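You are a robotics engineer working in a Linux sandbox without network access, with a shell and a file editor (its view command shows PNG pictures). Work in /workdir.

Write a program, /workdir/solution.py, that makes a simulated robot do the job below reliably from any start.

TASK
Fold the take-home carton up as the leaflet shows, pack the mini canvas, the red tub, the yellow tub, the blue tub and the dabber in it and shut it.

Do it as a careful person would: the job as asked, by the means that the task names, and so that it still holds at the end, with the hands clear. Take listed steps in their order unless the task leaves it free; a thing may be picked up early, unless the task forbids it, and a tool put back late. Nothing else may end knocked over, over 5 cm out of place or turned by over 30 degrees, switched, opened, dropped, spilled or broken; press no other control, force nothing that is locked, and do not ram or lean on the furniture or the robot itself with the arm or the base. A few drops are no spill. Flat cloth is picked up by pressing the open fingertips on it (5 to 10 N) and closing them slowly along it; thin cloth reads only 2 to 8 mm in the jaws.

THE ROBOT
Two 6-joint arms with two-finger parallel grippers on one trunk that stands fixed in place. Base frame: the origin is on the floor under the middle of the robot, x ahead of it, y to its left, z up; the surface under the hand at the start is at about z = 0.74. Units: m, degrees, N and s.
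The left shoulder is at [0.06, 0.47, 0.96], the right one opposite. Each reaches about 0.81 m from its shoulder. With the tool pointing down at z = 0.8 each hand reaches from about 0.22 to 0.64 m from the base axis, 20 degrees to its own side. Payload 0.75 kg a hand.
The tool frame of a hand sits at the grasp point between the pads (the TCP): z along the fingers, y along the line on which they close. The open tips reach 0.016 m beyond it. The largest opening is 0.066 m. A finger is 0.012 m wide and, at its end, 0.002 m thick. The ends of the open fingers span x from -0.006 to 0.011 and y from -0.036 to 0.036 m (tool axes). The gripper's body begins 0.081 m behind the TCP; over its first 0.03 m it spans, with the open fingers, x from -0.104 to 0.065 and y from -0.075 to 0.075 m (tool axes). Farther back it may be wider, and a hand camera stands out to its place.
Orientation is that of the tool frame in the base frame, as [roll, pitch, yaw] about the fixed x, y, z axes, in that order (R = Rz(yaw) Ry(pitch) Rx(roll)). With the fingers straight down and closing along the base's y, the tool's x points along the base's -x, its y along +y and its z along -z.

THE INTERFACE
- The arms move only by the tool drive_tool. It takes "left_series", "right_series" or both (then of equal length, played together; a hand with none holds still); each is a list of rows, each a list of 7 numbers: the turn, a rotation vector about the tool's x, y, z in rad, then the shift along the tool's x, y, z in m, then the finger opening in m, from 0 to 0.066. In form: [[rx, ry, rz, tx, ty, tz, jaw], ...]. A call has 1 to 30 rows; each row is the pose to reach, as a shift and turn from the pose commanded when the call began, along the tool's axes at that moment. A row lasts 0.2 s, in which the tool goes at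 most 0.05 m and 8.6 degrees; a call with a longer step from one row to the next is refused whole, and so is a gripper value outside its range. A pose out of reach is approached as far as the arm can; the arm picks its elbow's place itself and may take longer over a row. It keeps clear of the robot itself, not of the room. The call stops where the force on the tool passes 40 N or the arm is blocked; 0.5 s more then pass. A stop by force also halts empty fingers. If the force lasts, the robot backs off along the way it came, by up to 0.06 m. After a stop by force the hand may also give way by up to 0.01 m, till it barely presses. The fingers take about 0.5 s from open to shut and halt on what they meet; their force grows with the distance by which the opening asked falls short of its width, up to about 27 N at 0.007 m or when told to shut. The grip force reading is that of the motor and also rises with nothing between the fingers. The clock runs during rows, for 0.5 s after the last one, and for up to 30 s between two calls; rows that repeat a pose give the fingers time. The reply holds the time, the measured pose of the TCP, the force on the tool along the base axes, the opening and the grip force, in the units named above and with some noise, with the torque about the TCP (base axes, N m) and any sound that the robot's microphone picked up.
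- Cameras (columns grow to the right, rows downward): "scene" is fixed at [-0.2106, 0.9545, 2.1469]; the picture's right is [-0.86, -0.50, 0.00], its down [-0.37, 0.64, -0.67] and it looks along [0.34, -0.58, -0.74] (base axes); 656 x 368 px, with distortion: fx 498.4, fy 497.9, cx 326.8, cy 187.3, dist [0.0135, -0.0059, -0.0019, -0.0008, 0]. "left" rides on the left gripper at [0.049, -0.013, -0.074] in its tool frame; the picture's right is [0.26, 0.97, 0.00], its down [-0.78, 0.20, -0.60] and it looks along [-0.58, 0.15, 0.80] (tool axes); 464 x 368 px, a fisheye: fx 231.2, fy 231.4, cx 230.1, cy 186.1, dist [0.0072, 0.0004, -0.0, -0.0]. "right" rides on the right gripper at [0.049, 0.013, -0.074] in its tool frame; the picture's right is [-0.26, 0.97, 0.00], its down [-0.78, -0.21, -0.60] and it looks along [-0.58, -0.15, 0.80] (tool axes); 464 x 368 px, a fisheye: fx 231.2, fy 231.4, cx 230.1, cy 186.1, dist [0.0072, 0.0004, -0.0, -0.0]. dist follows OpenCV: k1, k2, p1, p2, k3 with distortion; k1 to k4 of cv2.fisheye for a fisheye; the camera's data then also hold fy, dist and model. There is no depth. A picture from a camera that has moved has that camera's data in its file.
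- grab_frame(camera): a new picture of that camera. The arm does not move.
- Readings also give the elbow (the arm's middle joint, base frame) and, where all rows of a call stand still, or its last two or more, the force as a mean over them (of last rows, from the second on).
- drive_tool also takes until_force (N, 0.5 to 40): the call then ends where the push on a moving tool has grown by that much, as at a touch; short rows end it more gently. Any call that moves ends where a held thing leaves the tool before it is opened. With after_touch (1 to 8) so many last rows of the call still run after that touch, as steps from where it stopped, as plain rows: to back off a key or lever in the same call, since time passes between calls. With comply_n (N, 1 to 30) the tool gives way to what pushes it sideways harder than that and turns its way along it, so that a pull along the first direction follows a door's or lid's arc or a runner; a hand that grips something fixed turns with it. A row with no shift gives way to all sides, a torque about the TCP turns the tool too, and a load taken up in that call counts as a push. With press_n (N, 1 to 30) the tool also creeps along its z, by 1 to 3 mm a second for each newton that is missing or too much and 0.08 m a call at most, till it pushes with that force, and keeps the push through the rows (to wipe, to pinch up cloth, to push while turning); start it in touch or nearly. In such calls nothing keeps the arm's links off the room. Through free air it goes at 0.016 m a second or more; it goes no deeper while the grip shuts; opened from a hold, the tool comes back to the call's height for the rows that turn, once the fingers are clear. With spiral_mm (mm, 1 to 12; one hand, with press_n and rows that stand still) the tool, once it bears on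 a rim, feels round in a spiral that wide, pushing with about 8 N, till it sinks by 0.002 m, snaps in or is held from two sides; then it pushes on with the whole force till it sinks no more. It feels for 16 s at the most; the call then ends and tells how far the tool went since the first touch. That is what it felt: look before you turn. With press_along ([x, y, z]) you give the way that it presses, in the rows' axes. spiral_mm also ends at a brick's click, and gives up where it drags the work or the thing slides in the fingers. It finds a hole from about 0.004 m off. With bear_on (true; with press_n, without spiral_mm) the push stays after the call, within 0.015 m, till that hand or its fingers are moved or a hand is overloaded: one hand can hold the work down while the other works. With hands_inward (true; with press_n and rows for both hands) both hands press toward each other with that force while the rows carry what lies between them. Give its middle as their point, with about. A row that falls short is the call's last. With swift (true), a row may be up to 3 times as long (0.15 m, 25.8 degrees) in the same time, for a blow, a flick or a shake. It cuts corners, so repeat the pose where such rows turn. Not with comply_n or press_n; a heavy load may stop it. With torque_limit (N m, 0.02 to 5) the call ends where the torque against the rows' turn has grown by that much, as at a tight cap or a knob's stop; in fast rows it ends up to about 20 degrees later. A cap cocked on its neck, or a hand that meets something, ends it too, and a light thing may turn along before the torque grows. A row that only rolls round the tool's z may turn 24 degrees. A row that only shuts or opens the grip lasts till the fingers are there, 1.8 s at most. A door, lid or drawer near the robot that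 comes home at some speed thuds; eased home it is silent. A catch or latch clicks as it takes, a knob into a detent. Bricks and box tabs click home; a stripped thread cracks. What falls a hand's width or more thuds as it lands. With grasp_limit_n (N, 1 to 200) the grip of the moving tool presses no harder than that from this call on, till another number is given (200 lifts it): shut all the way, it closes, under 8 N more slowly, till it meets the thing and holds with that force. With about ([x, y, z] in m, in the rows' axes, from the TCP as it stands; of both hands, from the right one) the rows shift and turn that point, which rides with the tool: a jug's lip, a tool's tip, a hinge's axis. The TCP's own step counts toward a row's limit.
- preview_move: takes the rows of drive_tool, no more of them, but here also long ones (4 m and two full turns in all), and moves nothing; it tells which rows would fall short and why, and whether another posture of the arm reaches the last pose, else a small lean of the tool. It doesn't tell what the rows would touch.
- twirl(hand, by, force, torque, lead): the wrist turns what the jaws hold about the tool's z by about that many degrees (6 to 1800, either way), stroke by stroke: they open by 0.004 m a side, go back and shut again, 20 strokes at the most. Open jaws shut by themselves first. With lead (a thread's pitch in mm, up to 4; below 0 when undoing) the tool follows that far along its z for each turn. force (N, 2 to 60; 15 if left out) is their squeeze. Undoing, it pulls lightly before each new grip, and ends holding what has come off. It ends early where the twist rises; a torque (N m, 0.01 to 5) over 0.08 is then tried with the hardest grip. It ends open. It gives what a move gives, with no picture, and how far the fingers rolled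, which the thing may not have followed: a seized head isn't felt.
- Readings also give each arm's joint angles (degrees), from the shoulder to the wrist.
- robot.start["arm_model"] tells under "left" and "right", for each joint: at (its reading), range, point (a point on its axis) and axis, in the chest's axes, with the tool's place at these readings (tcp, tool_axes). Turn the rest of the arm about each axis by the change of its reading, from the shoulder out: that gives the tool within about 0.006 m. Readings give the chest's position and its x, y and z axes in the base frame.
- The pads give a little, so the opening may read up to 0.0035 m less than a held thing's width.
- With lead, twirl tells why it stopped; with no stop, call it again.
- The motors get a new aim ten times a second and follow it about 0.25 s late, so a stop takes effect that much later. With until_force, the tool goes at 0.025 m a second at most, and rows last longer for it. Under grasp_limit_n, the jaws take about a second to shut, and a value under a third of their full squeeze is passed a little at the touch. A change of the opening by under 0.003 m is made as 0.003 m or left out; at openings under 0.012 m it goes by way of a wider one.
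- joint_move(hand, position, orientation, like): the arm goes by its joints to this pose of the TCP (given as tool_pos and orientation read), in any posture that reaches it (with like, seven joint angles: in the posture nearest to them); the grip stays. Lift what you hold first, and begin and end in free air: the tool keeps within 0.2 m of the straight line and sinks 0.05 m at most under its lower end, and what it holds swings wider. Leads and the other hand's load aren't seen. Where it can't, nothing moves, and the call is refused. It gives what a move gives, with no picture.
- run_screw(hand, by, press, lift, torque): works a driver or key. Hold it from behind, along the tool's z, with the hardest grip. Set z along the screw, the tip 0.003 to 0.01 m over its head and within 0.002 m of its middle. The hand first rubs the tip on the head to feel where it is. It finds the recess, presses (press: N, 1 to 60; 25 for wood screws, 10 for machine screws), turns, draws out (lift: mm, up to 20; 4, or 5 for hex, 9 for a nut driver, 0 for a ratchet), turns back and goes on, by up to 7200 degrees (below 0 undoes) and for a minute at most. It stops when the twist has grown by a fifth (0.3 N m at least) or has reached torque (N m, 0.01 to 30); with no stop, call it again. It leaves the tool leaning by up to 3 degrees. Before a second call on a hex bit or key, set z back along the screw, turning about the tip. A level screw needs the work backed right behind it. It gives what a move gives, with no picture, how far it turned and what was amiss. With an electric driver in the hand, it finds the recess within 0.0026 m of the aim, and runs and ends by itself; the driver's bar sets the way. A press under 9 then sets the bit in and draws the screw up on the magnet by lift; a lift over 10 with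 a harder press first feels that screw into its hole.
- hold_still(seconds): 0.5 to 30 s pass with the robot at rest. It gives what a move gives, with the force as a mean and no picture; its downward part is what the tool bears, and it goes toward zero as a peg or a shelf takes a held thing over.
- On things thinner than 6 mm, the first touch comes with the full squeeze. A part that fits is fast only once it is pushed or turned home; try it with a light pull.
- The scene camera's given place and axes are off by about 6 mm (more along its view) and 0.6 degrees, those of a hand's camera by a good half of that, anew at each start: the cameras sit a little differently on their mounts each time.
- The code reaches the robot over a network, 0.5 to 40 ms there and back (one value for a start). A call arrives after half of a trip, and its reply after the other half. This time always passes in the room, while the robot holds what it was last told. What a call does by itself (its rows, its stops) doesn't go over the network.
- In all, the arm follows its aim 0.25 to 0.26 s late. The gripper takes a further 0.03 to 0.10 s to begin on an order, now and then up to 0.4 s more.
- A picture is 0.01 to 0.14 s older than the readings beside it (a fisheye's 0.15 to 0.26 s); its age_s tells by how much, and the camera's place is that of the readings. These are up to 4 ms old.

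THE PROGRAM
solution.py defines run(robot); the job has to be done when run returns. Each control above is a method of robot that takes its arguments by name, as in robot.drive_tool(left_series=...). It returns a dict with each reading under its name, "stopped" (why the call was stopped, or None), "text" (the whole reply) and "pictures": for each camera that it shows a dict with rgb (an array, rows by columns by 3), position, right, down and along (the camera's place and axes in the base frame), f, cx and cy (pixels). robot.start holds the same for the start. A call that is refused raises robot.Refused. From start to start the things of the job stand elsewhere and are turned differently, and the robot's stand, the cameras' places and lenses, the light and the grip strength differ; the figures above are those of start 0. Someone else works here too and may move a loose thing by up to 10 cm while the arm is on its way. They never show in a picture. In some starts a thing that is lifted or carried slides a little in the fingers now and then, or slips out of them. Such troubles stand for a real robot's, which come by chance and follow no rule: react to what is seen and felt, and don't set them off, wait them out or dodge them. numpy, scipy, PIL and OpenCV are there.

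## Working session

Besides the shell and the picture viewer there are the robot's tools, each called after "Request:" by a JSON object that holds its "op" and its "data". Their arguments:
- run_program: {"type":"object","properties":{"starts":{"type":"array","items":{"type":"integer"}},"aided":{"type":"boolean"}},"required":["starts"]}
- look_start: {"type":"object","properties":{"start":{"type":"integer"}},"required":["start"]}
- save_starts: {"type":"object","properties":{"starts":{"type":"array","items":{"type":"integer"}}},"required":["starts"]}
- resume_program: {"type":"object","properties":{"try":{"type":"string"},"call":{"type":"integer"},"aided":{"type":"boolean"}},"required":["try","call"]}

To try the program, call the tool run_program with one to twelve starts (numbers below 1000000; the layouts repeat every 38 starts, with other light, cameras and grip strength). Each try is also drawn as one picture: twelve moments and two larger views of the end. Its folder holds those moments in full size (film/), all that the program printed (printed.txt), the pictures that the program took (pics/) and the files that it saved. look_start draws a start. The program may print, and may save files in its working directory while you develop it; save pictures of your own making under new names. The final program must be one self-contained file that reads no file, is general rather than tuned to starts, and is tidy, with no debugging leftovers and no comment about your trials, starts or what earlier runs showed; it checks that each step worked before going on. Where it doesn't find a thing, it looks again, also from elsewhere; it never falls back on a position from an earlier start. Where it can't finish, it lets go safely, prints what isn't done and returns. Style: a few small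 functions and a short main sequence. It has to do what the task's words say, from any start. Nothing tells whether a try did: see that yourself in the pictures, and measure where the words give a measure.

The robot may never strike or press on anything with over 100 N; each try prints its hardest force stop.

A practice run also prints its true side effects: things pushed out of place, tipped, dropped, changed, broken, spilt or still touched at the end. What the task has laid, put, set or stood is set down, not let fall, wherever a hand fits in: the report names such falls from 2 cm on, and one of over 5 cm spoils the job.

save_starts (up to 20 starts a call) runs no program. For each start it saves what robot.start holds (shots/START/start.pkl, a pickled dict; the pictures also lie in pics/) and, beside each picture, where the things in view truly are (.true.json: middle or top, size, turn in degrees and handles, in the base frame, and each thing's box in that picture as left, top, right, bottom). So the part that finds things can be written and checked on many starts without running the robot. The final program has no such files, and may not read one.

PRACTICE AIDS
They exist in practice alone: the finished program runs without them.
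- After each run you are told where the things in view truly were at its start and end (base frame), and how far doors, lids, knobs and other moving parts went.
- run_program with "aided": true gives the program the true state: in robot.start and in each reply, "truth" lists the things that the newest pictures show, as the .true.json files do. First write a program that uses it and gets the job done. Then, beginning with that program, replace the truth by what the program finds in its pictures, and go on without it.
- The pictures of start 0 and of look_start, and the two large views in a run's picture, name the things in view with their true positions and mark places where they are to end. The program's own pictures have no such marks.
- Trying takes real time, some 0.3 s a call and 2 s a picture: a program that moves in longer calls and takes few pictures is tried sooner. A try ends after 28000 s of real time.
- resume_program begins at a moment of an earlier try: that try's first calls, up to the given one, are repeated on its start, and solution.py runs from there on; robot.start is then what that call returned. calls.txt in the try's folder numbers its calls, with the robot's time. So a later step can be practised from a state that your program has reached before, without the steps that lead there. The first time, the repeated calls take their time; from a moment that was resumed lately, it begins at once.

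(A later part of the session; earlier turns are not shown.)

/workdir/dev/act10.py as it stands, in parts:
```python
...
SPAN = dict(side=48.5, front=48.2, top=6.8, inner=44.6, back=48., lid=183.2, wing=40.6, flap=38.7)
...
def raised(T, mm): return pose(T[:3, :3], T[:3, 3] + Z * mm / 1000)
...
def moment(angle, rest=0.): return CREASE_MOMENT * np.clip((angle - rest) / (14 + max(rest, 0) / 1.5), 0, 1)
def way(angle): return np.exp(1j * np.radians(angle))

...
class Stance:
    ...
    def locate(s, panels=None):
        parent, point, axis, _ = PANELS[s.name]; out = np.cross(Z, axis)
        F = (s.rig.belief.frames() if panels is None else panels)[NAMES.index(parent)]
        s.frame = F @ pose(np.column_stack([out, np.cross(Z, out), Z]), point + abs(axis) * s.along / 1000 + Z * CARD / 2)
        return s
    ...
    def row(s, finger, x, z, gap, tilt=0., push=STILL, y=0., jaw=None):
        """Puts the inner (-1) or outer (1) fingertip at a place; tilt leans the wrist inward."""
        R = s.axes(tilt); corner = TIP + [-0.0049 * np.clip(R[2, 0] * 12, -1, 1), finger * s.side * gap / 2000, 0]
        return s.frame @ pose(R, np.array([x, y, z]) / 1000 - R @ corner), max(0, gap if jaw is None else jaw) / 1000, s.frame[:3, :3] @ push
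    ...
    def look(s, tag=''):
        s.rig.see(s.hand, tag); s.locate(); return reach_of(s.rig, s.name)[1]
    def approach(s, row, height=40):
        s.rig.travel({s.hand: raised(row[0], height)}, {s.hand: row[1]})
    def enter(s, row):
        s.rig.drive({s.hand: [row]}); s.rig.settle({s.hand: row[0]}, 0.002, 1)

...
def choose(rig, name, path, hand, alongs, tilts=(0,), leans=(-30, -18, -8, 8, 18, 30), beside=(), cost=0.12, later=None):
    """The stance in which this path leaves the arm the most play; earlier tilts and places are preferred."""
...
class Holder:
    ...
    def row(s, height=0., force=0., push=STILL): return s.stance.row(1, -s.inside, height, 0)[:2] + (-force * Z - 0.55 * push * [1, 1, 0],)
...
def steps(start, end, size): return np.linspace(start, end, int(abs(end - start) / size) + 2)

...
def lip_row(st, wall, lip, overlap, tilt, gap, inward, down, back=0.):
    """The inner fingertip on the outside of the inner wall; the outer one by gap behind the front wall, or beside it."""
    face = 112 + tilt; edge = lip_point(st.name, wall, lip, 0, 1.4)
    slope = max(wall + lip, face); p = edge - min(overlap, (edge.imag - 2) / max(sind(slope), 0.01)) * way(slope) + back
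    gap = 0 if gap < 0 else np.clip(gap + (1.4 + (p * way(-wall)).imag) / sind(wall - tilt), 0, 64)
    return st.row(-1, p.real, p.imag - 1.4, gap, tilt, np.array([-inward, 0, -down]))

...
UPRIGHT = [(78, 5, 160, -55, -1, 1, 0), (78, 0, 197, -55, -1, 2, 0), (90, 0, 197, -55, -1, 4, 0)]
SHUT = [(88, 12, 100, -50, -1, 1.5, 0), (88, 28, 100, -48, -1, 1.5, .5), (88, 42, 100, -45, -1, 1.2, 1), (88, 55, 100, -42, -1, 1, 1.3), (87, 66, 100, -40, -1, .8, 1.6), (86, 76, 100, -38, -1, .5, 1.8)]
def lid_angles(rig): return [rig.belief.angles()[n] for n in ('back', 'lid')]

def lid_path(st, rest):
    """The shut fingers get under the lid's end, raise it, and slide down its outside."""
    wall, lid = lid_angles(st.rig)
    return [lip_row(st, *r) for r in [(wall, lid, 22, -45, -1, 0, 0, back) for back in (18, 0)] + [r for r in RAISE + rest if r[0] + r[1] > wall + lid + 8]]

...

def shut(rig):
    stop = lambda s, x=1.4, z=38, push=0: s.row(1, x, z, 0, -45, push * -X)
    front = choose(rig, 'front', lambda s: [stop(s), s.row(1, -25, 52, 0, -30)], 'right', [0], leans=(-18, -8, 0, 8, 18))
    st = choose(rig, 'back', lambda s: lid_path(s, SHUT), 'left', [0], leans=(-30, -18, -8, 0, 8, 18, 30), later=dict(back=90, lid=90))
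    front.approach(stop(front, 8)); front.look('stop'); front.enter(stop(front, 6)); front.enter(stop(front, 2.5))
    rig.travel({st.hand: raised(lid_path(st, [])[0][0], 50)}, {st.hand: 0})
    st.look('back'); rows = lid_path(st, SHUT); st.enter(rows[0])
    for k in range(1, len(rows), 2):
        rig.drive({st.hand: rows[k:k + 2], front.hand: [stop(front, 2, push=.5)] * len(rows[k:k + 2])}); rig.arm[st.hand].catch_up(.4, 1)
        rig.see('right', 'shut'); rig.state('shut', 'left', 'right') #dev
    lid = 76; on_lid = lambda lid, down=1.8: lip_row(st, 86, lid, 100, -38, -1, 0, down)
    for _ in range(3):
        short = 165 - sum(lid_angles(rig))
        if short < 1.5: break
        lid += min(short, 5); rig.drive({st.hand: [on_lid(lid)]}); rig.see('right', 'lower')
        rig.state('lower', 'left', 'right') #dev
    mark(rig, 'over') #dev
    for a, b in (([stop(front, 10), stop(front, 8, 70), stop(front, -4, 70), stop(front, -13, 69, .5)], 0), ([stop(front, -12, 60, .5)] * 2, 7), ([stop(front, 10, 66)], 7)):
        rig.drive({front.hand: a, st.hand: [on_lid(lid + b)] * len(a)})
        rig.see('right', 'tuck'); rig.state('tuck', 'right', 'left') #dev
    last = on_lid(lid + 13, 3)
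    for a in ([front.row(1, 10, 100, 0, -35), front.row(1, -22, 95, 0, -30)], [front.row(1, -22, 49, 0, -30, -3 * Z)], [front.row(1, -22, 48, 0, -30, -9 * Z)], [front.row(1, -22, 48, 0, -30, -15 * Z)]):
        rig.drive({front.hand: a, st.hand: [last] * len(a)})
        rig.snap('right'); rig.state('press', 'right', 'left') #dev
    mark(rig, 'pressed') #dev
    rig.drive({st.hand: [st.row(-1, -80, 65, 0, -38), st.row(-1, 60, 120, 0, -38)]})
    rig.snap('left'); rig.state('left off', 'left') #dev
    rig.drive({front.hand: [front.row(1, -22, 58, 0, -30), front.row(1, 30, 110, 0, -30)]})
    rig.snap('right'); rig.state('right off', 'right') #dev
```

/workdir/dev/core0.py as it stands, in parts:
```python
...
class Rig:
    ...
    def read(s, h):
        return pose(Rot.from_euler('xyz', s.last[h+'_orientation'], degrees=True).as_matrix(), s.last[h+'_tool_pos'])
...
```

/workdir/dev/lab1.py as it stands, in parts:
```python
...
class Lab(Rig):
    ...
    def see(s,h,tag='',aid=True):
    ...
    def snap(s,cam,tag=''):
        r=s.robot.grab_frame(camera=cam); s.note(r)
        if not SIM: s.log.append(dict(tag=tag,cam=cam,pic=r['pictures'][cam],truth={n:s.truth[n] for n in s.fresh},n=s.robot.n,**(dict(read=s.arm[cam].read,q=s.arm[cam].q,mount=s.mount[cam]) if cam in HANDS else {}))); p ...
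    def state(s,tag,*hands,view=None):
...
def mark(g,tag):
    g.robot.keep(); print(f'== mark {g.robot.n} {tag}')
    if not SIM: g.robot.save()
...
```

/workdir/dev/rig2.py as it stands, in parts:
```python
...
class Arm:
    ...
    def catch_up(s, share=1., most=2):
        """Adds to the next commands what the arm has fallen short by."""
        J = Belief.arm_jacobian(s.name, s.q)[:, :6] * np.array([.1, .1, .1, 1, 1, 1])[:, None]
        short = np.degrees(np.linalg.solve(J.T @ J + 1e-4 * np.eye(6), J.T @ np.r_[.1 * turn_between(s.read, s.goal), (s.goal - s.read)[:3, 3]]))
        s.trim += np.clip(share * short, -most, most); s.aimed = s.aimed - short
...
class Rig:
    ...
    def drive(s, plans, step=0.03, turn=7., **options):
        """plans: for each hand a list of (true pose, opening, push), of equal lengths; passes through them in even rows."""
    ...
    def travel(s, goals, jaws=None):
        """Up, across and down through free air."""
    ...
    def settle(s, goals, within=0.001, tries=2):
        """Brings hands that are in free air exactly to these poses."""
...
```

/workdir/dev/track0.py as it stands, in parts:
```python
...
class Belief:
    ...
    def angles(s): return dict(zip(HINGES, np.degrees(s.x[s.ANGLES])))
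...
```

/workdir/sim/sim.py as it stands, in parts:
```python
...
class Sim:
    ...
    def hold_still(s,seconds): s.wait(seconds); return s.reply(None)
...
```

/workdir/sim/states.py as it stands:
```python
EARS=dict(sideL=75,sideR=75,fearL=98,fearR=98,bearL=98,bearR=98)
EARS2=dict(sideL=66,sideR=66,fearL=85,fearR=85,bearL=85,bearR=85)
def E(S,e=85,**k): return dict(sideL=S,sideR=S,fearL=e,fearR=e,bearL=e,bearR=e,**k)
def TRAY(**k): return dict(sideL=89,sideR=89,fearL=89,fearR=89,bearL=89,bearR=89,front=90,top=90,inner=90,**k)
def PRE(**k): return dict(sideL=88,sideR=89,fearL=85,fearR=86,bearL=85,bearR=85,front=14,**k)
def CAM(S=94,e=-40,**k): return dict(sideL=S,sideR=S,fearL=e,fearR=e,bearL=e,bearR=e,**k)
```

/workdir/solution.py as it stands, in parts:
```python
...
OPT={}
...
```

```bash
cd /workdir; cat sim/sim.py; cat sim/go.py; cat sim/batch.py
```

```text
"""Local stand-in for the robot and the carton (development only)."""
import mujoco, numpy as np, cv2, copy, pickle
from scipy.spatial.transform import Rotation as Rot, Slerp
import types
K=types.ModuleType('K')
for f in ('core0','cam0','model0','kin0'): exec(open('/workdir/dev/'+f+'.py').read(),K.__dict__)
pose,inv,apply,rot,HANDS=K.pose,K.inv,K.apply,K.rot,K.HANDS
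S=lambda a:' '.join('%.6g'%x for x in np.ravel(a))
def quat(R): return Rot.from_matrix(R).as_quat()[[3,0,1,2]]
NAME={'sideL':'left side','sideR':'right side','fearL':'left front ear','fearR':'right front ear','bearL':'left back ear','bearR':'right back ear','front':'front wall','top':'wall top','inner':'inner wall','back':'back wall','lid':'lid','flap':'lid flap','wingL':'left lid wing','wingR':'right lid wing'}
LEN={'side':187,'fear':43,'bear':43,'fron':187,'top':180,'inne':180,'back':184,'lid':173,'flap':163,'wing':171}
DEF=dict(mu_f=.9,mu_t=.45,mu_c=.5,M0=.15,ear=1,limit=172,neg=-100,lid_latch=0,setk=.52,kp=[58,175,150,60,37,10.4],fr=[.2,2.6,1.3,.6,.25,.13],sag=.76,off=0.,edge=.28,C=(.40,-.08,0.),seed=0,items=None,boards=None)
LIM=np.array([[-175,175],[-104,70],[2,178],[-175,175],[-105,126],[-175,175]])
def xml(P):
    A=[];B=[];act=[];eq=[];ex=[]
    for s,n in((1,'p'),(-1,'m')):
        v=[(x,s*y,z) for z,xs,ys in((16,(-1.2,8.6),(0,2.2)),(-60,(-27.5,24.5),(7,33))) for x in xs for y in ys]
        A.append(f'<mesh name="f{n}" vertex="{S(np.array(v)/1000)}"/>')
    for h in HANDS:
        ct,ca=(2,1|4|8) if h=='left' else (4,1|2|8)
        def g(name,body,rgb='.25 .25 .28',mu=.5): return f'<geom name="{h}:{name}" {body} contype="{ct}" conaffinity="{ca}" rgba="{rgb} 1" priority="2" friction="{mu} .002 .0001" mass="0"/>'
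        def box(name,x,y,z,rgb='.3 .3 .33'):
            b=np.array([x,y,z])/1000; return g(name,f'type="box" pos="{S(b.mean(1))}" size="{S(abs(b[:,1]-b[:,0])/2)}"',rgb)
        I=lambda m,p='0 0 0',i=1e-3:f'<inertial pos="{p}" mass="{m}" diaginertia="{i} {i} {i}"/>'
        def J(i,ax): return f'<joint name="{h}{i}" axis="{ax}" damping="{P["kp"][i]*.1}" armature="{[.1,.395,.383,.14,.02,.01][i]}" frictionloss="{P["fr"][i]}" solreffriction=".004 1" solimpfriction=".99 .999 .001"/>'
        col='.45 .2 .2' if h=='right' else '.2 .25 .5'
        fing=''.join(f'<body name="{h}f{n}" gravcomp="1">{I(.05,i=1e-5)}<joint name="{h}f{n}" type="slide" axis="0 {s} 0" range="-.0005 .0331" armature=".2" damping="150"/>{g("finger"+n,f"""type="mesh" mesh="f{n}" """,col,P["mu_f"])}{box("root"+n,(-25,22),(s*7,s*30),(-81,-60))}</body>' for s,n in((1,'p'),(-1,'m')))
        B.append(f'''<body pos="{S(K.SHOULDER[h])}" gravcomp="1">{I(.5)}{J(0,"0 0 1")}
<body gravcomp="1">{I(.8,".02 0 .2",.007)}{J(1,"0 1 0")}{g("upper",'type="capsule" size=".028" fromto="0 0 0 0 0 .3"')}
<body pos=".06 0 .3" gravcomp="1">{I(.3,".1 0 0")}{J(2,"0 1 0")}{g("fore",'type="capsule" size=".028" fromto="0 0 0 .3 0 0"')}
<body pos=".2 0 0" gravcomp="1">{I(.4,".05 0 0")}{J(3,"1 0 0")}
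<body pos=".1 0 0" gravcomp="1">{I(.12,".04 0 0",1e-4)}{J(4,"0 1 0")}
<body gravcomp="1">{I(.6,".1 0 0")}{J(5,"1 0 0")}
<body name="{h}" pos="{K.HAND} 0 0" quat="{S(quat(K.TOOL))}">
{box("rail",(-20,20),(-75,75),(-103,-81))}{box("motor",(-35,15),(-16,16),(-140,-95))}{box("housing",(-104,-45),(-28,28),(-142,-98))}{box("fisheye",(20,65),(-28,28),(-99,-76),".1 .4 .1")}
{g("wrist",'type="capsule" size=".03" fromto="0 0 -.14 0 0 -.2"')}{fing}</body></body></body></body></body></body></body>''')
        act+= [f'<position joint="{h}{i}" kp="{P["kp"][i]}"/>' for i in range(6)]+[f'<position joint="{h}fp" kp="15400" forcelimited="true" forcerange="-54 54"/>']
        eq.append(f'<joint joint1="{h}fp" joint2="{h}fm" solref=".004 1" solimp=".999 .9999 .001"/>')
    def panel(n):
        par,hp,ax,o=K.PANELS[n]
        box=lambda a,b,c,d:np.array([(a,c),(b,c),(b,d),(a,d)])/1000
        if n=='inner': polys=[np.array([(-89.7,-151.5),(89.7,-151.5),(86.6,-196.1),(-86.6,-196.1)])/1000]+[box(-67,-35,-200.9,-190),box(35,67,-200.9,-190)]
        elif n=='base': polys=[box(-91.5,91.5,-87.3,96.5),box(-91.5,91.5,-96.5,-92.1),box(-32,32,-92.1,-87.3),box(-91.5,-69.5,-92.1,-87.3),box(69.5,91.5,-92.1,-87.3)]
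        else: polys=[o]
        t=f'<body name="{n}" '+(f'pos="{P["C"][0]} {P["C"][1]} .74" quat="{S(quat(rot([0,0,1],P["C"][2])))}"><freejoint name="base"/>' if par is None else
           f'><joint name="{n}" pos="{S(hp)}" axis="{S(ax)}" range="{P["neg"]} {100 if n in("top","inner") and P.get("stiff_top") else P["limit"]}" armature="3e-5" damping=".004" stiffness="1" frictionloss="{.012*LEN[n[:4]]/187}" solreflimit=".004 1" solimplimit=".99 .999 .001"/>')
        for k,o in enumerate(polys):
            A.append(f'<mesh name="{n}{k}" vertex="{S([(x,y,z) for x,y in o for z in (0,K.CARD)])}"/>')
            shape=f'type="box" pos="{S(o.mean(0))} {K.CARD/2}" size="{S(np.ptp(o,axis=0)/2)} {K.CARD/2}"' if n=='base' or n=='inner' and k else f'type="mesh" mesh="{n}{k}"'
            t+=f'<geom name="{n}{"."*k}" {shape} density="170" contype="1" conaffinity="15" rgba=".95 .93 .88 1" friction="{P["mu_c"]} .002 .0001"/>'
        return t+''.join(panel(c) for c,p in K.PANELS.items() if p[0]==n)+'</body>'
    B.append(panel('base'))
    for a,b in(('front','inner'),('base','top')): ex.append(f'<exclude body1="{a}" body2="{b}"/>')
    for name,(x,y,yaw) in (P['items'] or {}).items():
        sh='type="cylinder" size=".018 .01"' if 'tub' in name else 'type="box" size=".035 .025 .008"' if 'canvas' in name else 'type="box" size=".045 .0085 .0085"'
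        B.append(f'<body name="{name}" pos="{x} {y} .7565" quat="{S(quat(rot([0,0,1],yaw)))}"><freejoint/><geom name="{name}" {sh} mass=".02" contype="1" conaffinity="15" rgba=".8 .5 .1 1" friction=".5"/></body>')
    W=''.join(f'<geom name="board{k}" type="box" size=".045 .12 .003" pos="{x} {y} .743" quat="{S(quat(rot([0,0,1],yaw)))}" contype="8" conaffinity="7" rgba=".5 .3 .15 1"/>' for k,(x,y,yaw) in enumerate(P['boards'] or []))
    return f'''<mujoco><option timestep=".002" cone="elliptic" impratio="10" integrator="implicitfast" noslip_iterations="0"><flag multiccd="enable"/></option>
<default><geom solref=".008 1" solimp=".995 .999 .0005" condim="3"/></default><asset>{"".join(A)}</asset><worldbody>
<geom name="table" type="box" pos="{P["edge"]+.5} 0 .72" size=".5 .8 .02" contype="8" conaffinity="7" priority="1" friction="{P["mu_t"]} .002 .0001" rgba=".5 .65 .58 1"/>
<geom name="platform" type="box" pos="0 0 .79" size=".18 .6 .04" contype="8" conaffinity="7" rgba=".35 .35 .35 1"/>{W}
{"".join(B)}</worldbody><contact>{"".join(ex)}</contact><equality>{"".join(eq)}</equality><actuator>{"".join(act)}</actuator></mujoco>'''
class Refused(Exception): pass
class Sim:
    Refused=Refused; is_sim=True
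    def __init__(s,**kw):
        s.P=P={**DEF,**kw}; s.m=m=mujoco.MjModel.from_xml_string(xml(P)); s.d=d=mujoco.MjData(m)
        s.rng=np.random.default_rng(P['seed'])
        s.off={h:s.rng.normal(size=6)*[.35,.35,.5,1.2,1.2,1.2]*P['off'] for h in HANDS}
        s.qa={h:m.joint(h+'0').qposadr[0] for h in HANDS}; s.va={h:m.joint(h+'0').dofadr[0] for h in HANDS}; s.ua={'left':0,'right':7}
        s.names=[n for n in K.PANELS if n!='base']; s.ca=np.array([m.joint(n).qposadr[0] for n in s.names]); s.cj=np.array([m.joint(n).id for n in s.names])
        s.My=np.array([P['M0']*LEN[n[:4]]/187*(P['ear'] if 'ear' in n else 1) for n in s.names])
        s.hi=np.full(14,14.); s.lo=np.full(14,-14.); s.rest=np.zeros(14); s.latched=False
        s.cmd={};s.q={};s.jaw={};s.limit={h:27. for h in HANDS}
        for h,p in(('left',[.33,.11,.98]),('right',[.40,-.23,.98])): s.place(h,pose(K.down(),p),.066)
        s.queue=[]; s.hits={}; s.frames=[]; s.watch=None; s.peak=0
        s.crease(); mujoco.mj_forward(m,d); s.wait(.1); s.start=s.reply(None)
    def place(s,h,T,jaw):
        q=K.solve(h,T)[0]; s.cmd[h]=T; s.q[h]=q; s.jaw[h]=jaw; a=s.qa[h]
        s.d.qpos[a:a+6]=s.mj(h,q); s.d.qpos[a+6:a+8]=jaw/2; s.d.ctrl[s.ua[h]:s.ua[h]+7]=[*s.mj(h,q),jaw/2]; s.queue=[]
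    def setfold(s,ang):
        for n,a in ang.items():
            i=s.names.index(n); s.d.qpos[s.ca[i]]=np.radians(a); s.rest[i]=min(a,46) if a==90 else a
            if a>0: s.hi[i]=s.rest[i]/.6+14
            else: s.lo[i]=a/.6-14
        s.crease(); mujoco.mj_forward(s.m,s.d)
    def mj(s,h,q): return np.radians(q+s.off[h]-[0,0,90,0,0,0])
    def joints(s,h): return np.degrees(s.d.qpos[s.qa[h]:s.qa[h]+6])-s.off[h]+[0,0,90,0,0,0]
    def ang(s): return dict(zip(s.names,np.degrees(s.d.qpos[s.ca])))
    def crease(s):
        th=np.degrees(s.d.qpos[s.ca]); s.hi=np.maximum(s.hi,th); s.lo=np.minimum(s.lo,th)
        up=.6*(th-14); dn=.6*(th+14)
        s.rest=np.where(th>s.rest,np.maximum(s.rest,np.where(th>14,up,th-14)),np.minimum(s.rest,np.where(th<-14,dn,th+28-14*(th<0))))
        span=np.where(th>s.rest,np.maximum(14,np.maximum(th-s.rest,np.where(s.rest>0,s.rest/.6+14-s.rest,14))),np.maximum(14,np.maximum(s.rest-th,np.where(s.rest<0,-s.rest/.6+14+s.rest,28))))
        stiff=s.My/np.radians(span); rest=s.rest.copy()
        i=[s.names.index(n) for n in('front','top','inner')]
        if not s.latched and abs(th[i[0]]-90)<6 and abs(th[i].sum()-270)<3 and th[i[0]]+th[i[1]]>170: s.latched=True; s.click=True
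        if s.latched: rest[i]=90; stiff[i]=[10,3,3]
        s.m.jnt_stiffness[s.cj]=stiff; s.m.qpos_spring[s.ca]=np.radians(rest)
    def body(s,n): b=s.d.body(n); return pose(b.xmat.reshape(3,3),b.xpos)
    def wrench(s,h):
        q=s.joints(h); T,P,A=K.chain(h,q); J=np.vstack([np.cross(A,T[:3,3]-P).T,A.T]); u=s.ua[h]
        tau=s.d.actuator_force[u:u+6]+s.d.qfrc_applied[s.va[h]:s.va[h]+6]*.5-np.array(s.P['kp'])*.1*s.d.qvel[s.va[h]:s.va[h]+6]
        W=np.diag([1,1,1,.02,.02,.02]); Jt=J.T@W
        return -W@np.linalg.solve(Jt.T@Jt+2e-3*np.eye(6),Jt.T@tau)
    def contacts(s):
        out={}; f=np.zeros(6)
        for i,c in enumerate(s.d.contact):
            mujoco.mj_contactForce(s.m,s.d,i,f); a,b=s.m.geom(c.geom1).name.rstrip('.'),s.m.geom(c.geom2).name.rstrip('.')
            F=c.frame.reshape(3,3).T@f[:3]
            if ':' in b and ':' not in a: a,b,F=b,a,-F
            out[a,b]=out.get((a,b),0)+F
        return out
    def touch(s):
        R=s.body('base')[:3,:3]
        return ' '.join(f'{a[0]+a[a.index(":"):] if ":" in a else a}>{b}{(R.T@F).round(0).astype(int).tolist()}'.replace(', ',',').replace('finger','') for (a,b),F in s.contacts().items() if np.linalg.norm(F)>.6 and 'table' not in (a,b) or (':' in a and np.linalg.norm(F)>.6))
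    def tick(s):
        """0.02 s"""
        s.queue.append({h:np.r_[s.mj(h,s.q[h]),s.jaw[h]/2-(.004 if s.jaw[h]<=0 else 0)] for h in HANDS})
        if len(s.queue)>7:
            c=s.queue.pop(0)
            for h in HANDS:
                u=s.ua[h]; s.d.ctrl[u:u+7]=c[h]; s.m.actuator_forcerange[u+6]=[-2*s.limit[h]-.1,54]
                s.d.qfrc_applied[s.va[h]+1]=s.P['sag']
        for k in range(2): s.crease(); mujoco.mj_step(s.m,s.d,5)
        s.n=getattr(s,'n',0)+1
        if s.n%5==0:
            for (a,b),F in s.contacts().items():
                if ':' in a and ('finger' not in a or ':' in b or b=='platform'): s.hits[a,b]=max(s.hits.get((a,b),0),round(np.linalg.norm(F),1))
            if s.watch: s.watch(s)
    def wait(s,t):
        for _ in range(round(t/.02)): s.tick()
    def truth(s):
        C=s.body('base'); out=[dict(name='take-home carton',centre=apply(C,[0,0,.0014]).round(3).tolist(),yaw=round(float(np.degrees(np.arctan2(C[1,0],C[0,0])))),tilt=round(float(np.degrees(np.arccos(min(1,C[2,2]))))))]
        return out+[dict(name='take-home carton '+NAME[n],now=round(float(a),1)) for n,a in s.ang().items()]
    def reply(s,stopped,text=''):
        r=dict(stopped=stopped,text=text,clock=round(s.d.time,2),pictures={},truth=s.truth())
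        if getattr(s,'click',False): r['text']+='\nsound: a click'; s.click=False
        for h in HANDS:
            q=s.joints(h); T=K.chain(h,q)[0]; w=s.wrench(h); a=s.qa[h]; qq=q*([-1,1,1,-1,1,-1] if h=='left' else 1)
            r.update({h+'_tool_pos':T[:3,3].round(4).tolist(),h+'_orientation':Rot.from_matrix(T[:3,:3]).as_euler('xyz',degrees=True).round(1).tolist(),h+'_wrist_force':w[:3].round(1).tolist(),h+'_ft_torque':w[3:].round(2).tolist(),
              h+'_finger_gap':round(max(0,s.d.qpos[a+6]+s.d.qpos[a+7]),4),h+'_grasp_force':round(max(0,-s.d.actuator_force[s.ua[h]+6]/2),1),h+'_joint angles':np.insert(qq,2,0).round(1).tolist()})
        return r
    def ik(s,h,T):
        q,L=K.solve(h,T,s.q[h]); bad=(q<LIM[:,0])|(q>LIM[:,1])
        if L>.604: return None,'too far'
        if bad.any(): return None,f'joint {bad.argmax()} at its end {q.round(0)}'
        if abs(q-s.q[h]).max()>25: return None,f'posture {s.q[h].round(0)} {q.round(0)}'
        return q,''
    def drive_tool(s,left_series=None,right_series=None,until_force=None,grasp_limit_n=None,swift=False,**kw):
        assert not kw,kw
        ser={h:np.array(x) for h,x in(('left',left_series),('right',right_series)) if x is not None}; n=len(next(iter(ser.values())))
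        if not 1<=n<=30 or any(len(x)!=n for x in ser.values()): raise Refused('rows')
        path={h:[s.cmd[h]]+[s.cmd[h]@pose(Rot.from_rotvec(r[:3]).as_matrix(),r[3:6]) for r in x] for h,x in ser.items()}
        k=3 if swift else 1
        for h,P in path.items():
            if (ser[h][:,6]<0).any() or (ser[h][:,6]>.066).any(): raise Refused('jaw')
            for a,b in zip(P,P[1:]):
                D=inv(a)@b; rv=np.degrees(Rot.from_matrix(D[:3,:3]).as_rotvec())
                if np.linalg.norm(D[:3,3])>.05*k or np.linalg.norm(rv)>(24 if np.linalg.norm(rv[:2])<.01 else 8.6*k): raise Refused(f'long step {D[:3,3]} {rv}')
            if grasp_limit_n: s.limit[h]=min(27.,grasp_limit_n)
        F0={h:s.wrench(h)[:3] for h in ser}; stopped=None; text=''
        for i in range(n):
            D={h:inv(P[i])@P[i+1] for h,P in path.items()}; steps=10
            if until_force: steps=max(10,int(max(np.linalg.norm(x[:3,3]) for x in D.values())/.025/.02))
            j0=dict(s.jaw); rv={h:Rot.from_matrix(x[:3,:3]).as_rotvec() for h,x in D.items()}
            for t in np.arange(1,steps+1)/steps:
                for h in ser:
                    T=path[h][i]@pose(Rot.from_rotvec(rv[h]*t).as_matrix(),D[h][:3,3]*t); q,why=s.ik(h,T)
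                    if q is None:
                        text=text or f'{h} hand out of reach: row {i+1} {why}'
                        q=s.q[h]+np.clip(np.clip(K.solve(h,T,s.q[h])[0],LIM[:,0],LIM[:,1])-s.q[h],-3,3)
                    s.q[h]=q; s.cmd[h]=T; s.jaw[h]=ser[h][i,6]
                s.tick()
                if s.n%2==0:
                    for h in ser:
                        F=s.wrench(h)[:3]; d=path[h][i+1][:3,3]-path[h][i][:3,3]; s.peak=max(s.peak,np.linalg.norm(F))
                        if np.linalg.norm(F)>40 and np.linalg.norm(F)>np.linalg.norm(F0[h]): stopped='force'
                        if until_force and np.linalg.norm(d)>1e-6 and -(F-F0[h])@d/np.linalg.norm(d)>until_force: stopped='touch'
                if stopped: break
            if stopped: break
            if all(np.allclose(x,np.eye(4),atol=1e-7) for x in D.values()) and any(j0[h]!=s.jaw[h] for h in ser): s.wait(.4)
        if stopped:
            for h in ser: s.q[h]=s.joints(h); s.cmd[h]=K.chain(h,s.q[h])[0]
        s.wait(.5); return s.reply(stopped,text)
    def hold_still(s,seconds): s.wait(seconds); return s.reply(None)
    def picture(s,h):
        if not hasattr(Sim,'PIC'):
            Sim.PIC=pickle.load(open('/workdir/shots/3/start.pkl','rb'))['pictures']; x,y=np.meshgrid(np.arange(464),np.arange(368))
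            Sim.RAY={k:K.Cam(Sim.PIC[k]).ray(np.c_[x.ravel(),y.ravel()]) for k in HANDS}
        sg=1 if h=='left' else -1
        M=pose(Rot.from_matrix(np.array([[.26*sg,.97,0],[-.78,.205*sg,-.6],[-.58,.15*sg,.8]]).T).as_matrix(),[.049,-.013*sg,-.074])
        E=s.body(h)@M; rays=Sim.RAY[h]@E[:3,:3].T; gid,dist,nrm=s.cast(E[:3,3],rays,(h+':fisheye',h+':rail','platform'))
        im=s.m.geom_rgba[gid,:3].copy(); im[gid<0]=.6
        for i in np.unique(gid[gid>=0]):
            n=s.m.geom(i).name; j=np.flatnonzero(gid==i)
            if ':' in n: im[j]=.17
            n=n.rstrip('.')
            if n in K.PANELS:
                F=s.body(n); p=apply(inv(F),E[:3,3]+rays[j]*dist[j,None]); im[j[abs(nrm[j]@F[:3,2])<.5]]=[.4,.3,.2]
                if n!='base':
                    _,hp,ax,_=K.PANELS[n]; im[j[abs((p-hp)@np.cross(ax,[0,0,1]))<.001]]*=.88
        im=(im*(.6+.38*abs(nrm@K.unit([.3,.2,.9])))[:,None]).reshape(368,464,3)*255
        im=(cv2.GaussianBlur(im,(0,0),.8)+s.rng.normal(size=im.shape)*2).clip(0,255).astype(np.uint8)
        E=K.chain(h,s.joints(h))[0]@M
        return dict(Sim.PIC[h],rgb=im,position=E[:3,3],right=E[:3,0],down=E[:3,1],along=E[:3,2])
    def grab_frame(s,camera): return dict(s.reply(None),pictures={camera:s.picture(camera)})
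    def state(s):
        keep={k:copy.deepcopy(v) for k,v in s.__dict__.items() if k not in('m','d','watch','frames')}
        return keep,s.d.qpos.copy(),s.d.qvel.copy(),s.d.ctrl.copy(),s.d.time
    def restore(s,st):
        s.__dict__.update(copy.deepcopy(st[0])); s.d.qpos[:],s.d.qvel[:],s.d.ctrl[:],s.d.time=st[1:]; s.crease(); mujoco.mj_forward(s.m,s.d)
    def hulls(s):
        from scipy.spatial import ConvexHull
        H=[]; ring=np.c_[np.cos(np.arange(12)*np.pi/6),np.sin(np.arange(12)*np.pi/6)]
        for i in range(s.m.ngeom):
            t,z=s.m.geom_type[i],s.m.geom_size[i]
            if t==7: k=s.m.geom_dataid[i]; v=s.m.mesh_vert[s.m.mesh_vertadr[k]:][:s.m.mesh_vertnum[k]]
            elif t==6: v=np.array([(a,b,c) for a in(-1,1) for b in(-1,1) for c in(-1,1)])*z
            else: v=np.array([(*(r*z[0]*k),e*(z[1]+(z[0]*l if t==3 else 0))) for r in ring for e in(-1,1) for k,l in(((1,0),(.6,.8)) if t==3 else((1,0),))])
            H.append(np.unique(ConvexHull(v).equations.round(6),axis=0))
        return H
    def cast(s,eye,rays,hide=('platform',)):
        if not hasattr(Sim,'H') or len(Sim.H)!=s.m.ngeom: Sim.H=s.hulls()
        n=len(rays); gid=np.full(n,-1); dist=np.full(n,9.); nrm=np.zeros((n,3))
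        for i,E in enumerate(Sim.H):
            if any(k in s.m.geom(i).name for k in hide): continue
            c=s.d.geom_xpos[i]-eye; R=s.d.geom_xmat[i].reshape(3,3); b=rays@c
            j=np.flatnonzero(c@c-b*b<s.m.geom_rbound[i]**2); N=E[:,:3]@R.T
            den=rays[j]@N.T; den[den==0]=1e-12; t=(N@c-E[:,3])/den
            tin=np.where(den<0,t,-9); k=tin.argmax(1); tin=tin.max(1); ok=(tin<np.where(den>0,t,9).min(1))&(tin>0)&(tin<dist[j])
            j=j[ok]; gid[j]=i; dist[j]=tin[ok]; nrm[j]=N[k[ok]]
        return gid,dist,nrm
    def view(s,az=200,el=30,at=(0,0,30),width=.5,size=(320,240),tag=''):
        C=s.body('base'); c=C[:3,3]+np.array(at)/1000; d=-rot([0,0,1],az)@rot([0,1,0],-el)@[1,0,0]
        r=K.unit(np.cross(d,[0,0,1])); dn=np.cross(d,r); W,H=size; D=1.2
        x,y=np.meshgrid(np.arange(W)-W/2,np.arange(H)-H/2); rays=d*D+(x[...,None]*r+y[...,None]*dn)*width/W
        rays=(rays/np.linalg.norm(rays,axis=-1,keepdims=True)).reshape(-1,3)
        gid,dist,nrm=s.cast(c-d*D,rays,('platform','upper'))
        im=(s.m.geom_rgba[gid,:3]*(.55+.3*abs(nrm@K.unit([.3,.5,.8]))+.25*abs(nrm@d))[:,None]).clip(0,1); im[gid<0]=.85
        im=im.reshape(H,W,3); G=gid.reshape(H,W); e=(G!=np.roll(G,1,0))|(G!=np.roll(G,1,1)); im[e]*=.55
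        im=np.ascontiguousarray((im[...,::-1]*255).astype(np.uint8)); cv2.putText(im,tag,(3,12),0,.42,(0,0,200),1)
        s.frames.append(im); return im
    def sheet(s,cols=4,fn='/workdir/scratch/a.png'):
        ims=list(s.frames)
        while len(ims)%cols: ims.append(ims[0]*0)
        cv2.imwrite(fn,np.vstack([np.hstack(ims[i:i+cols]) for i in range(0,len(ims),cols)]))
if __name__=='__main__':
    import time; t=time.time(); s=Sim(); print(time.time()-t, s.m.body_subtreemass[s.m.body('base').id]); t=time.time(); s.wait(2); print(time.time()-t)
    print(s.reply(None)); t=time.time(); s.view(width=.9); s.setfold({n:90 for n in s.names if n not in('lid',)}); s.view(az=-60,width=.9); print(time.time()-t); s.wait(1); print(s.ang(),s.touch()); s.view(az=-60); s.sheet(3)
"""python3 sim/go.py file.py ['kw=..'] : runs main() of dev/file in the local model"""
import sys,time as _t; sys.path.insert(0,'/workdir/sim')
from sim import *
from states import *
PARTS=('geo1','cam0','model0','kin0','track0','rig2')
def load(files,**kw):
    ns={}; fold=kw.pop('fold',None); opts=kw.pop('opts',{})
    s=Sim(**kw)
    if fold: s.setfold(fold); s.wait(.1)
    s.start=s.reply(None); s.start['pictures']={h:s.picture(h) for h in HANDS}; ns['SIM']=s; ns['OPT']=opts
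    for f in [*PARTS,'lab1',*files]:
        fn='/workdir/dev/'+f.replace('.py','')+'.py'; exec(compile(open(fn).read(),fn,'exec'),ns)
    class T:
        sleep=staticmethod(s.wait)
    ns['time']=T
    return s,ns
if __name__=='__main__':
    kw=eval('dict(%s)'%(sys.argv[2] if len(sys.argv)>2 else '')); cols=kw.pop('cols',4); t=_t.time()
    s,ns=load(sys.argv[1].split(','),**kw); ns['run'](s)
    if s.frames: s.sheet(cols)
    print('wall',round(_t.time()-t,1),'peak',round(s.peak))
"""python3 sim/batch.py files 'base kw' 'var1' 'var2' ... ; prints lines matching GREP for each"""
import sys,io,os,re,contextlib,time; sys.path.insert(0,'/workdir/sim')
os.environ['OMP_NUM_THREADS']=os.environ['OPENBLAS_NUM_THREADS']='1'
from multiprocessing import Pool
from go import *
import cv2; cv2.setNumThreads(1)
def one(a):
    k,var=a; kw={**eval('dict(%s)'%sys.argv[2]),**eval('dict(%s)'%var)}; kw.pop('cols',0); out=io.StringIO()
    opts=dict(kw.pop('opts',{}),**kw.pop('o',{}),noview=1)
    with contextlib.redirect_stdout(out):
        s,ns=load(sys.argv[1].split(','),opts=opts,**kw); ns['run'](s)
    open(f'/workdir/scratch/batch{k}.txt','w').write(out.getvalue())
    C=s.body('base'); pat=os.environ.get('GREP','^[A-Z]{3}|Error|!!')
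    lines=[l[:int(os.environ.get('W',150))] for l in out.getvalue().split('\n') if re.search(pat,l)]
    return f'--{k} {var}: t={s.d.time:.0f} at {C[:2,3].round(3)} {np.degrees(np.arctan2(C[1,0],C[0,0])):.0f} peak {s.peak:.0f} '+' '.join(f'{n}={a:.0f}' for n,a in s.ang().items() if abs(a)>1.5)+''.join('\n   '+l for l in lines)
if __name__=='__main__':
    with Pool(2) as p:
        for r in p.imap(one,list(enumerate(sys.argv[3:]))): print(r,flush=True)
```

```bash
cd /workdir; cat sim/states.py; time python3 sim/go.py act10,k1 "C=(.385,-.082,0),off=1,edge=.26,cols=7,mu_f=.7,mu_c=.45,fold=dict(TRAY(),bearL=88,bearR=88,wingL=85,wingR=89,flap=51,back=45),opts=dict(log=1,view=dict(az=180,el=10,width=.4,at=(0,10,70)))" | grep -v '^ see' | cut -c1-200
```

```text
EARS=dict(sideL=75,sideR=75,fearL=98,fearR=98,bearL=98,bearR=98)
EARS2=dict(sideL=66,sideR=66,fearL=85,fearR=85,bearL=85,bearR=85)
def E(S,e=85,**k): return dict(sideL=S,sideR=S,fearL=e,fearR=e,bearL=e,bearR=e,**k)
def TRAY(**k): return dict(sideL=89,sideR=89,fearL=89,fearR=89,bearL=89,bearR=89,front=90,top=90,inner=90,**k)
def PRE(**k): return dict(sideL=88,sideR=89,fearL=85,fearR=86,bearL=85,bearR=85,front=14,**k)
def CAM(S=94,e=-40,**k): return dict(sideL=S,sideR=S,fearL=e,fearR=e,bearL=e,bearR=e,**k)
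 stance front right along 0 lean 0 tilt 0 side -1 score 14.2 comfort 23 room 55
 stance back left along 0 lean 0 tilt 0 side 1 score 14.4 comfort 24 room 61
#11 shut t=9.5 | l [-1 247 144] e[-1 -1 -0] F[1 -2 -6] gap 0.0/17 | hold 10 | front=90 top=90 inner=90 back=45 flap=51 sideL=90 fearL=90 bearL=88 wingL=85 sideR=90 fearR=90 bearR=88 wingR=89 | [0.385,
        
#13 shut t=11.3 | l [-1 134 199] e[-1 -0 0] F[-5 8 4] gap 0.0/17 | hold 7 | back=73 lid=8 | [0.385, -0.082, 0.741] 0 0
       l:p>lid[0,-1,0] r:m>front[0,0,0] 
#15 shut t=12.8 | l [-2 85 132] e[-2 -1 0] F[-5 8 5] gap 0.0/17 | hold 5 | back=87 lid=9 | [0.385, -0.083, 0.743] 0 1
       l:p>lid[0,-1,0] r:m>front[0,1,0] 
#17 shut t=13.9 | l [-1 47 116] e[-0 -1 2] F[-4 8 6] gap 0.0/16 | hold 6 | back=90 lid=32 bearL=90 bearR=90 | [0.386, -0.084, 0.741] 0 0
       l:p>lid[0,-1,-2] r:m>front[0,1,0] 
#19 shut t=15.1 | l [-1 27 89] e[0 -1 0] F[-4 6 6] gap 0.0/17 | hold 4 | lid=57 wingL=87 | [0.386, -0.084, 0.741] 0 0
       l:m>lid[0,0,-2] 
#21 shut t=16.0 | l [-1 23 76] e[-0 -0 -1] F[-4 6 6] gap 0.0/17 | hold 4 | back=88 lid=70 | [0.386, -0.084, 0.741] 0 0
       l:m>lid[0,0,-2] 
#23 lower t=17.0 | l [-1 22 69] e[-0 1 -1] F[-4 7 7] gap 0.0/17 | hold 4 | lid=75 | [0.386, -0.084, 0.741] 0 0
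       l:m>lid[0,1,-2] wingL>bearL[0,0,0] 
#25 lower t=17.9 | l [-1 21 66] e[-0 1 -1] F[-4 7 7] gap 0.0/17 | hold 4 | lid=77 | [0.386, -0.084, 0.741] 0 0
       l:m>lid[0,0,-2] wingL>bearL[0,0,0] 
== mark 25 over
#27 tuck t=19.6 | r [4 -93 64] e[7 -12 -8] F[-5 -10  3] gap 0.0/16 | hold 8 | back=90 lid=72 flap=75 | [0.389, -0.085, 0.741] 0 0
       r:p>flap[0,5,4] 
#29 tuck t=20.8 | r [3 -92 58] e[7 -10 -5] F[-4 -8 4] gap 0.0/16 | hold 19 | flap=79 | [0.389, -0.085, 0.741] 0 0
       r:p>flap[0,4,3] 
#31 tuck t=21.7 | r [ 2 -109  67] e[6 -5 -1] F[7  5 -10] gap 0.0/16 | hold 15 | lid=75 flap=47 | [0.39, -0.085, 0.741] 0 0
       r:p>flap[-1,1,1] r:m>flap[0,0,1] 
#33 press t=23.0 | r [-2 -92 82] e[11 -28 -15] F[-4 -13 -2] gap 0.0/18 | hold 22 | lid=67 flap=76 | [0.396, -0.092, 0.741] 2 0
       r:p>flap[-1,2,2] r:m>flap[-1,6,6] back>bearL[0,-2,0] back>bearR[0,-2,0] 
#35 press t=23.9 | r [-1 -81 46] e[7 -13 -5] F[0 -6 6] gap 0.0/17 | hold 13 | back=88 lid=78 flap=97 | [0.394, -0.089, 0.741] 0 0
       r:p>inner[1,4,-10] r:p>flap[0,2,2] r:m>flap[0,1,3] front>fearL[0,1,0] front>fearR[0,2,0] inner>fearR[0,-1,0] 
#37 press t=24.6 | r [-2 -79 44] e[7 -12 -7] F[0 -5 10] gap 0.0/17 | hold 12 | flap=99 | [0.394, -0.089, 0.741] 0 0
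       r:m>top[-1,-1,-7] r:m>flap[-1,3,2] wingL>bearL[0,1,-1] wingR>bearR[0,1,0] 
#39 press t=25.3 | r [-2 -79 43] e[7 -11 -8] F[-0 -6 17] gap 0.0/16 | hold 12 | | [0.394, -0.089, 0.741] 0 0
       r:m>top[-1,-1,-13] r:m>flap[-1,4,2] wingL>bearL[0,1,-1] wingR>bearR[0,1,-1] 
== mark 39 pressed
#41 left off t=27.0 | l [-7 166 122] e[2 3 -1] F[6 -6 -7] gap 0.0/17 | | [0.394, -0.089, 0.741] 0 0
       r:p>flap[-1,2,-1] r:m>top[-1,-1,-9] r:m>flap[0,1,0] wingL>bearL[0,2,-1] wingR>bearR[0,2,-1] 
#43 right off t=28.5 | r [ 1 -135 114] e[3 0 2] F[6 6 -8] gap 0.0/17 | back=44 lid=39 flap=52 bearL=88 wingL=85 bearR=88 | [0.391, -0.073, 0.741] -2 0
        
== mark 43 shut
#47 end t=32.8 | l [-79 401 174] e[-0 1 -0] F[7 -4 -7] gap 0.0/17 | | [0.391, -0.073, 0.741] -2 0
        
== mark 47 end
wall 22.5 peak 22
real	0m23.782s
user	0m36.793s
sys	0m1.122s
```

```bash
cd /workdir; cp dev/act10.py dev/act11.py; python3 - <<'E'
s=open('dev/act11.py').read()
a=s.index('SHUT = [');b=s.index('def lid_angles')
s=s[:a]+'''SHUT = [(88, 12, 100, -50, -1, 1.5, 0), (88, 28, 100, -48, -1, 1.5, .5), (88, 42, 110, -45, -1, 1.2, 1.3), (88, 55, 128, -34, 8, 1.2, 2.3), (89, 64, 133, -26, 3, .8, 2.9), (89, 70, 134, -21, 1, .8, 3.1)]
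'''+s[b:]
s=s[:s.index('def shut(rig)')]+'''def tuck_row(st, lift, angle, rest):
    """The shut fingertips on the outside of the lid's flap, with the lid lifted by that angle."""
    p = SPAN['lid'] * way(lift) - 193 + 46.6j + (29 + 3.5j) * way(lift - angle)
    return st.row(1, p.real, p.imag, 0, -48, np.array([-0.85 * moment(angle, rest) / 29, 0, -1.0 * (angle > rest)]))

def shut(rig):
    stop = lambda s, x=1.4, z=38, push=0: s.row(1, x, z, 0, -45, push * -X)
    front = choose(rig, 'front', lambda s: [stop(s), tuck_row(s, 15, 60, 60), s.row(1, -25, 52, 0, -30)], 'right', [0], leans=(-18, -8, 0, 8, 18))
    st = choose(rig, 'back', lambda s: lid_path(s, SHUT), 'left', [0], leans=(-30, -18, -8, 0, 8, 18, 30), later=dict(back=90, lid=90))
    front.approach(stop(front, 8)); front.look('stop'); front.enter(stop(front, 6)); front.enter(stop(front, 2.5))
    rig.travel({st.hand: raised(lid_path(st, [])[0][0], 50)}, {st.hand: 0})
    st.look('back'); rows = lid_path(st, SHUT); st.enter(rows[0]); rest = rig.belief.angles()['flap']
    for k in range(1, len(rows), 2):
        rig.drive({st.hand: rows[k:k + 2], front.hand: [stop(front, 2, push=.5)] * len(rows[k:k + 2])}); rig.arm[st.hand].catch_up(.4, 1)
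        rig.see('right', 'shut'); rig.state('shut', 'left', 'right') #dev
    lid = 70; on_lid = lambda lid, inward=.5, down=3.2: lip_row(st, 89, lid, 134, -20, 0, inward, down)
    for _ in range(3):
        short = 163 - sum(lid_angles(rig))
        if short < 2: break
        lid += min(short, 7); rig.drive({st.hand: [on_lid(lid)]}); rig.see('right', 'lower')
        rig.state('lower', 'left', 'right') #dev
    mark(rig, 'over') #dev
    front.locate(); st.locate(); lift = 180 - sum(lid_angles(rig)); first = tuck_row(front, lift, rest - 18, rest)
    rig.drive({front.hand: [stop(front, 30), stop(front, 34, 70), first]}); rig.settle({front.hand: first[0]}, .002, 1)
    rig.see('right', 'first'); rig.state('first', 'right', 'left') #dev
    fold_in = [tuck_row(front, np.interp(a, [rest, 95], [lift, 16]), a, rest) for a in steps(rest, 108, 12)]
    lower = [tuck_row(front, e, 108, rest) for e in (13, 11, 9)]
    for rows, more in ((fold_in, 0), (lower, 7)):
        rig.drive({front.hand: rows, st.hand: [on_lid(lid + more, np.linalg.norm(r[2][:2]) + .5) for r in rows]})
        rig.see('right', 'tuck'); rig.state('tuck', 'right', 'left') #dev
    last = on_lid(lid + 14, 1, 7)
    for a in ([stop(front, -6, 53, 2), stop(front, 12, 68)], [front.row(1, 10, 100, 0, -35), front.row(1, -22, 95, 0, -30)], [front.row(1, -22, 49, 0, -30, -4 * Z)], [front.row(1, -22, 48, 0, -30, -10 * Z)]):
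        rig.drive({front.hand: a, st.hand: [last] * len(a)})
        rig.snap('right'); rig.state('press', 'right', 'left') #dev
    mark(rig, 'pressed') #dev
    rig.robot.hold_still(seconds=OPT.get('dwell', 3))
    rig.drive({st.hand: [st.row(1, 8, 60, 56, -20), st.row(1, 40, 120, 56, -20)]})
    rig.snap('left'); rig.state('left off', 'left') #dev
    rig.drive({front.hand: [front.row(1, -22, 58, 0, -30), front.row(1, 30, 110, 0, -30)]})
    rig.snap('right'); rig.state('right off', 'right') #dev
'''
open('dev/act11.py','w').write(s)
E
python3 sim/go.py act11,k1 "C=(.385,-.082,0),off=1,edge=.26,cols=6,mu_f=.7,mu_c=.45,fold=dict(TRAY(),bearL=88,bearR=88,wingL=85,wingR=89,flap=51,back=45),opts=dict(log=1,view=dict(az=180,el=10,width=.4,at=(0,10,70)))" | grep -v '^ see' | cut -c1-200
```

```text
 stance front right along 0 lean 0 tilt 0 side -1 score 14.2 comfort 23 room 55
 stance back left along 0 lean 0 tilt 0 side 1 score 14.4 comfort 24 room 81
#11 shut t=9.5 | l [-1 247 144] e[-1 -1 -0] F[1 -2 -6] gap 0.0/17 | hold 10 | front=90 top=90 inner=90 back=45 flap=51 sideL=90 fearL=90 bearL=88 wingL=85 sideR=90 fearR=90 bearR=88 wingR=89 | [0.385,
        
#13 shut t=11.3 | l [-1 134 199] e[-1 -0 0] F[-5 8 4] gap 0.0/17 | hold 7 | back=73 lid=8 | [0.385, -0.082, 0.741] 0 0
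       l:p>lid[0,-1,0] r:m>front[0,0,0] 
#15 shut t=12.8 | l [-2 85 132] e[-2 -1 0] F[-5 8 5] gap 0.0/17 | hold 5 | back=87 lid=9 | [0.385, -0.083, 0.743] 0 1
       l:p>lid[0,-1,0] r:m>front[0,1,0] 
#17 shut t=13.9 | l [-1 54 108] e[-0 -1 1] F[-5 8 7] gap 0.0/16 | hold 6 | back=90 lid=32 bearL=90 bearR=90 | [0.386, -0.084, 0.741] 0 0
       l:p>lid[0,-1,-2] r:m>front[0,1,0] 
#19 shut t=15.5 | l [-2 79 63] e[-0 -2 1] F[-4 5 8] gap 53.8/1 | hold 4 | lid=52 wingL=87 | [0.387, -0.085, 0.741] 0 0
       l:m>lid[0,0,-3] r:m>front[0,1,0] 
#21 shut t=16.4 | l [-2 78 59] e[-0 -1 0] F[-4 5 8] gap 51.3/0 | hold 8 | lid=59 | [0.387, -0.085, 0.741] 0 0
       l:m>lid[0,0,-3] r:m>front[0,1,0] 
#23 lower t=17.4 | l [-2 77 53] e[-0 -1 -1] F[-3 4 7] gap 52.0/0 | hold 8 | back=88 lid=71 | [0.387, -0.085, 0.741] 0 0
       l:m>lid[0,0,-3] r:m>front[0,1,0] 
#25 lower t=18.3 | l [-2 76 51] e[-0 -0 1] F[-4 5 8] gap 52.9/1 | hold 8 | lid=74 | [0.387, -0.085, 0.741] 0 0
       l:m>lid[0,1,-3] r:m>front[0,1,0] wingL>bearL[0,1,-1] 
== mark 25 over
#28 first t=20.9 | r [-0 -106 101] e[2 1 2] F[6 5 -8] gap 0.0/17 | hold 10 | | [0.387, -0.085, 0.741] 0 0
        
#30 tuck t=22.9 | r [-3 -86 70] e[-3 0 -1] F[-6 -11  7] gap 0.0/17 | hold 11 | lid=79 flap=78 | [0.387, -0.081, 0.741] 0 0
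       l:p>back[0,-3,-1] r:m>flap[1,5,-1] wingL>bearL[0,1,-1] wingR>bearR[0,0,0] 
#32 tuck t=24.2 | r [-1 -86 67] e[-0 2 18] F[-13 -19 23] gap 0.0/16 | hold 17 | | [0.388, -0.08, 0.741] 0 0
       l:p>back[1,-5,1] r:m>flap[8,15,-18] top>flap[0,0,17] wingL>bearL[0,3,-2] wingR>bearR[0,4,-5] 
#34 press t=25.1 | r [-2 -115  71] e[0 -1 0] F[6 6 -9] gap 0.0/17 | hold 16 | back=90 lid=86 flap=46 | [0.388, -0.08, 0.741] 1 0
       l:p>back[1,-3,0] top>flap[0,-1,2] back>bearL[0,-1,0] back>bearR[0,-1,0] 
#36 press t=26.4 | r [-3 -80 98] e[-1 0 -0] F[-5 -5 6] gap 0.0/17 | hold 15 | | [0.388, -0.08, 0.741] 1 0
       l:p>back[1,-2,0] top>flap[0,-1,2] back>bearL[0,-1,0] back>bearR[0,-1,0] 
#38 press t=27.3 | r [-6 -81 54] e[-3 -1 3] F[-3 -5 14] gap 0.0/17 | hold 15 | lid=88 flap=28 | [0.389, -0.08, 0.741] 1 0
       r:p>lid[2,8,-8] r:p>flap[1,-4,-1] top>flap[0,-2,11] 
#40 press t=28.0 | r [-6 -81 53] e[-3 -1 2] F[-4 -5 20] gap 0.0/18 | hold 14 | flap=17 | [0.389, -0.08, 0.741] 1 0
       l:p>back[0,-1,-1] r:p>lid[2,12,-11] r:p>flap[1,-10,-4] top>flap[0,0,15] 
== mark 40 pressed
#43 left off t=32.5 | l [2 108 132] e[2 3 -1] F[4 -7 -5] gap 56.0/0 | lid=89 flap=10 | [0.389, -0.08, 0.741] 1 0
       r:p>lid[1,7,-12] r:p>flap[0,-5,-2] top>flap[0,-1,13] 
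#45 right off t=33.8 | r [-4 -66 114] e[1 -0 1] F[7 7 -8] gap 0.0/17 | back=87 lid=71 flap=38 | [0.393, -0.146, 0.741] -1 0
       wingL>bearL[0,1,-1] 
== mark 45 shut
#49 end t=38.3 | l [-70 515 174] e[-0 1 -0] F[7 -4 -7] gap 56.0/0 | back=45 lid=46 wingL=85 bearR=88 | [0.378, -0.186, 0.741] -2 0
        
== mark 49 end
wall 23.0 peak 32
```

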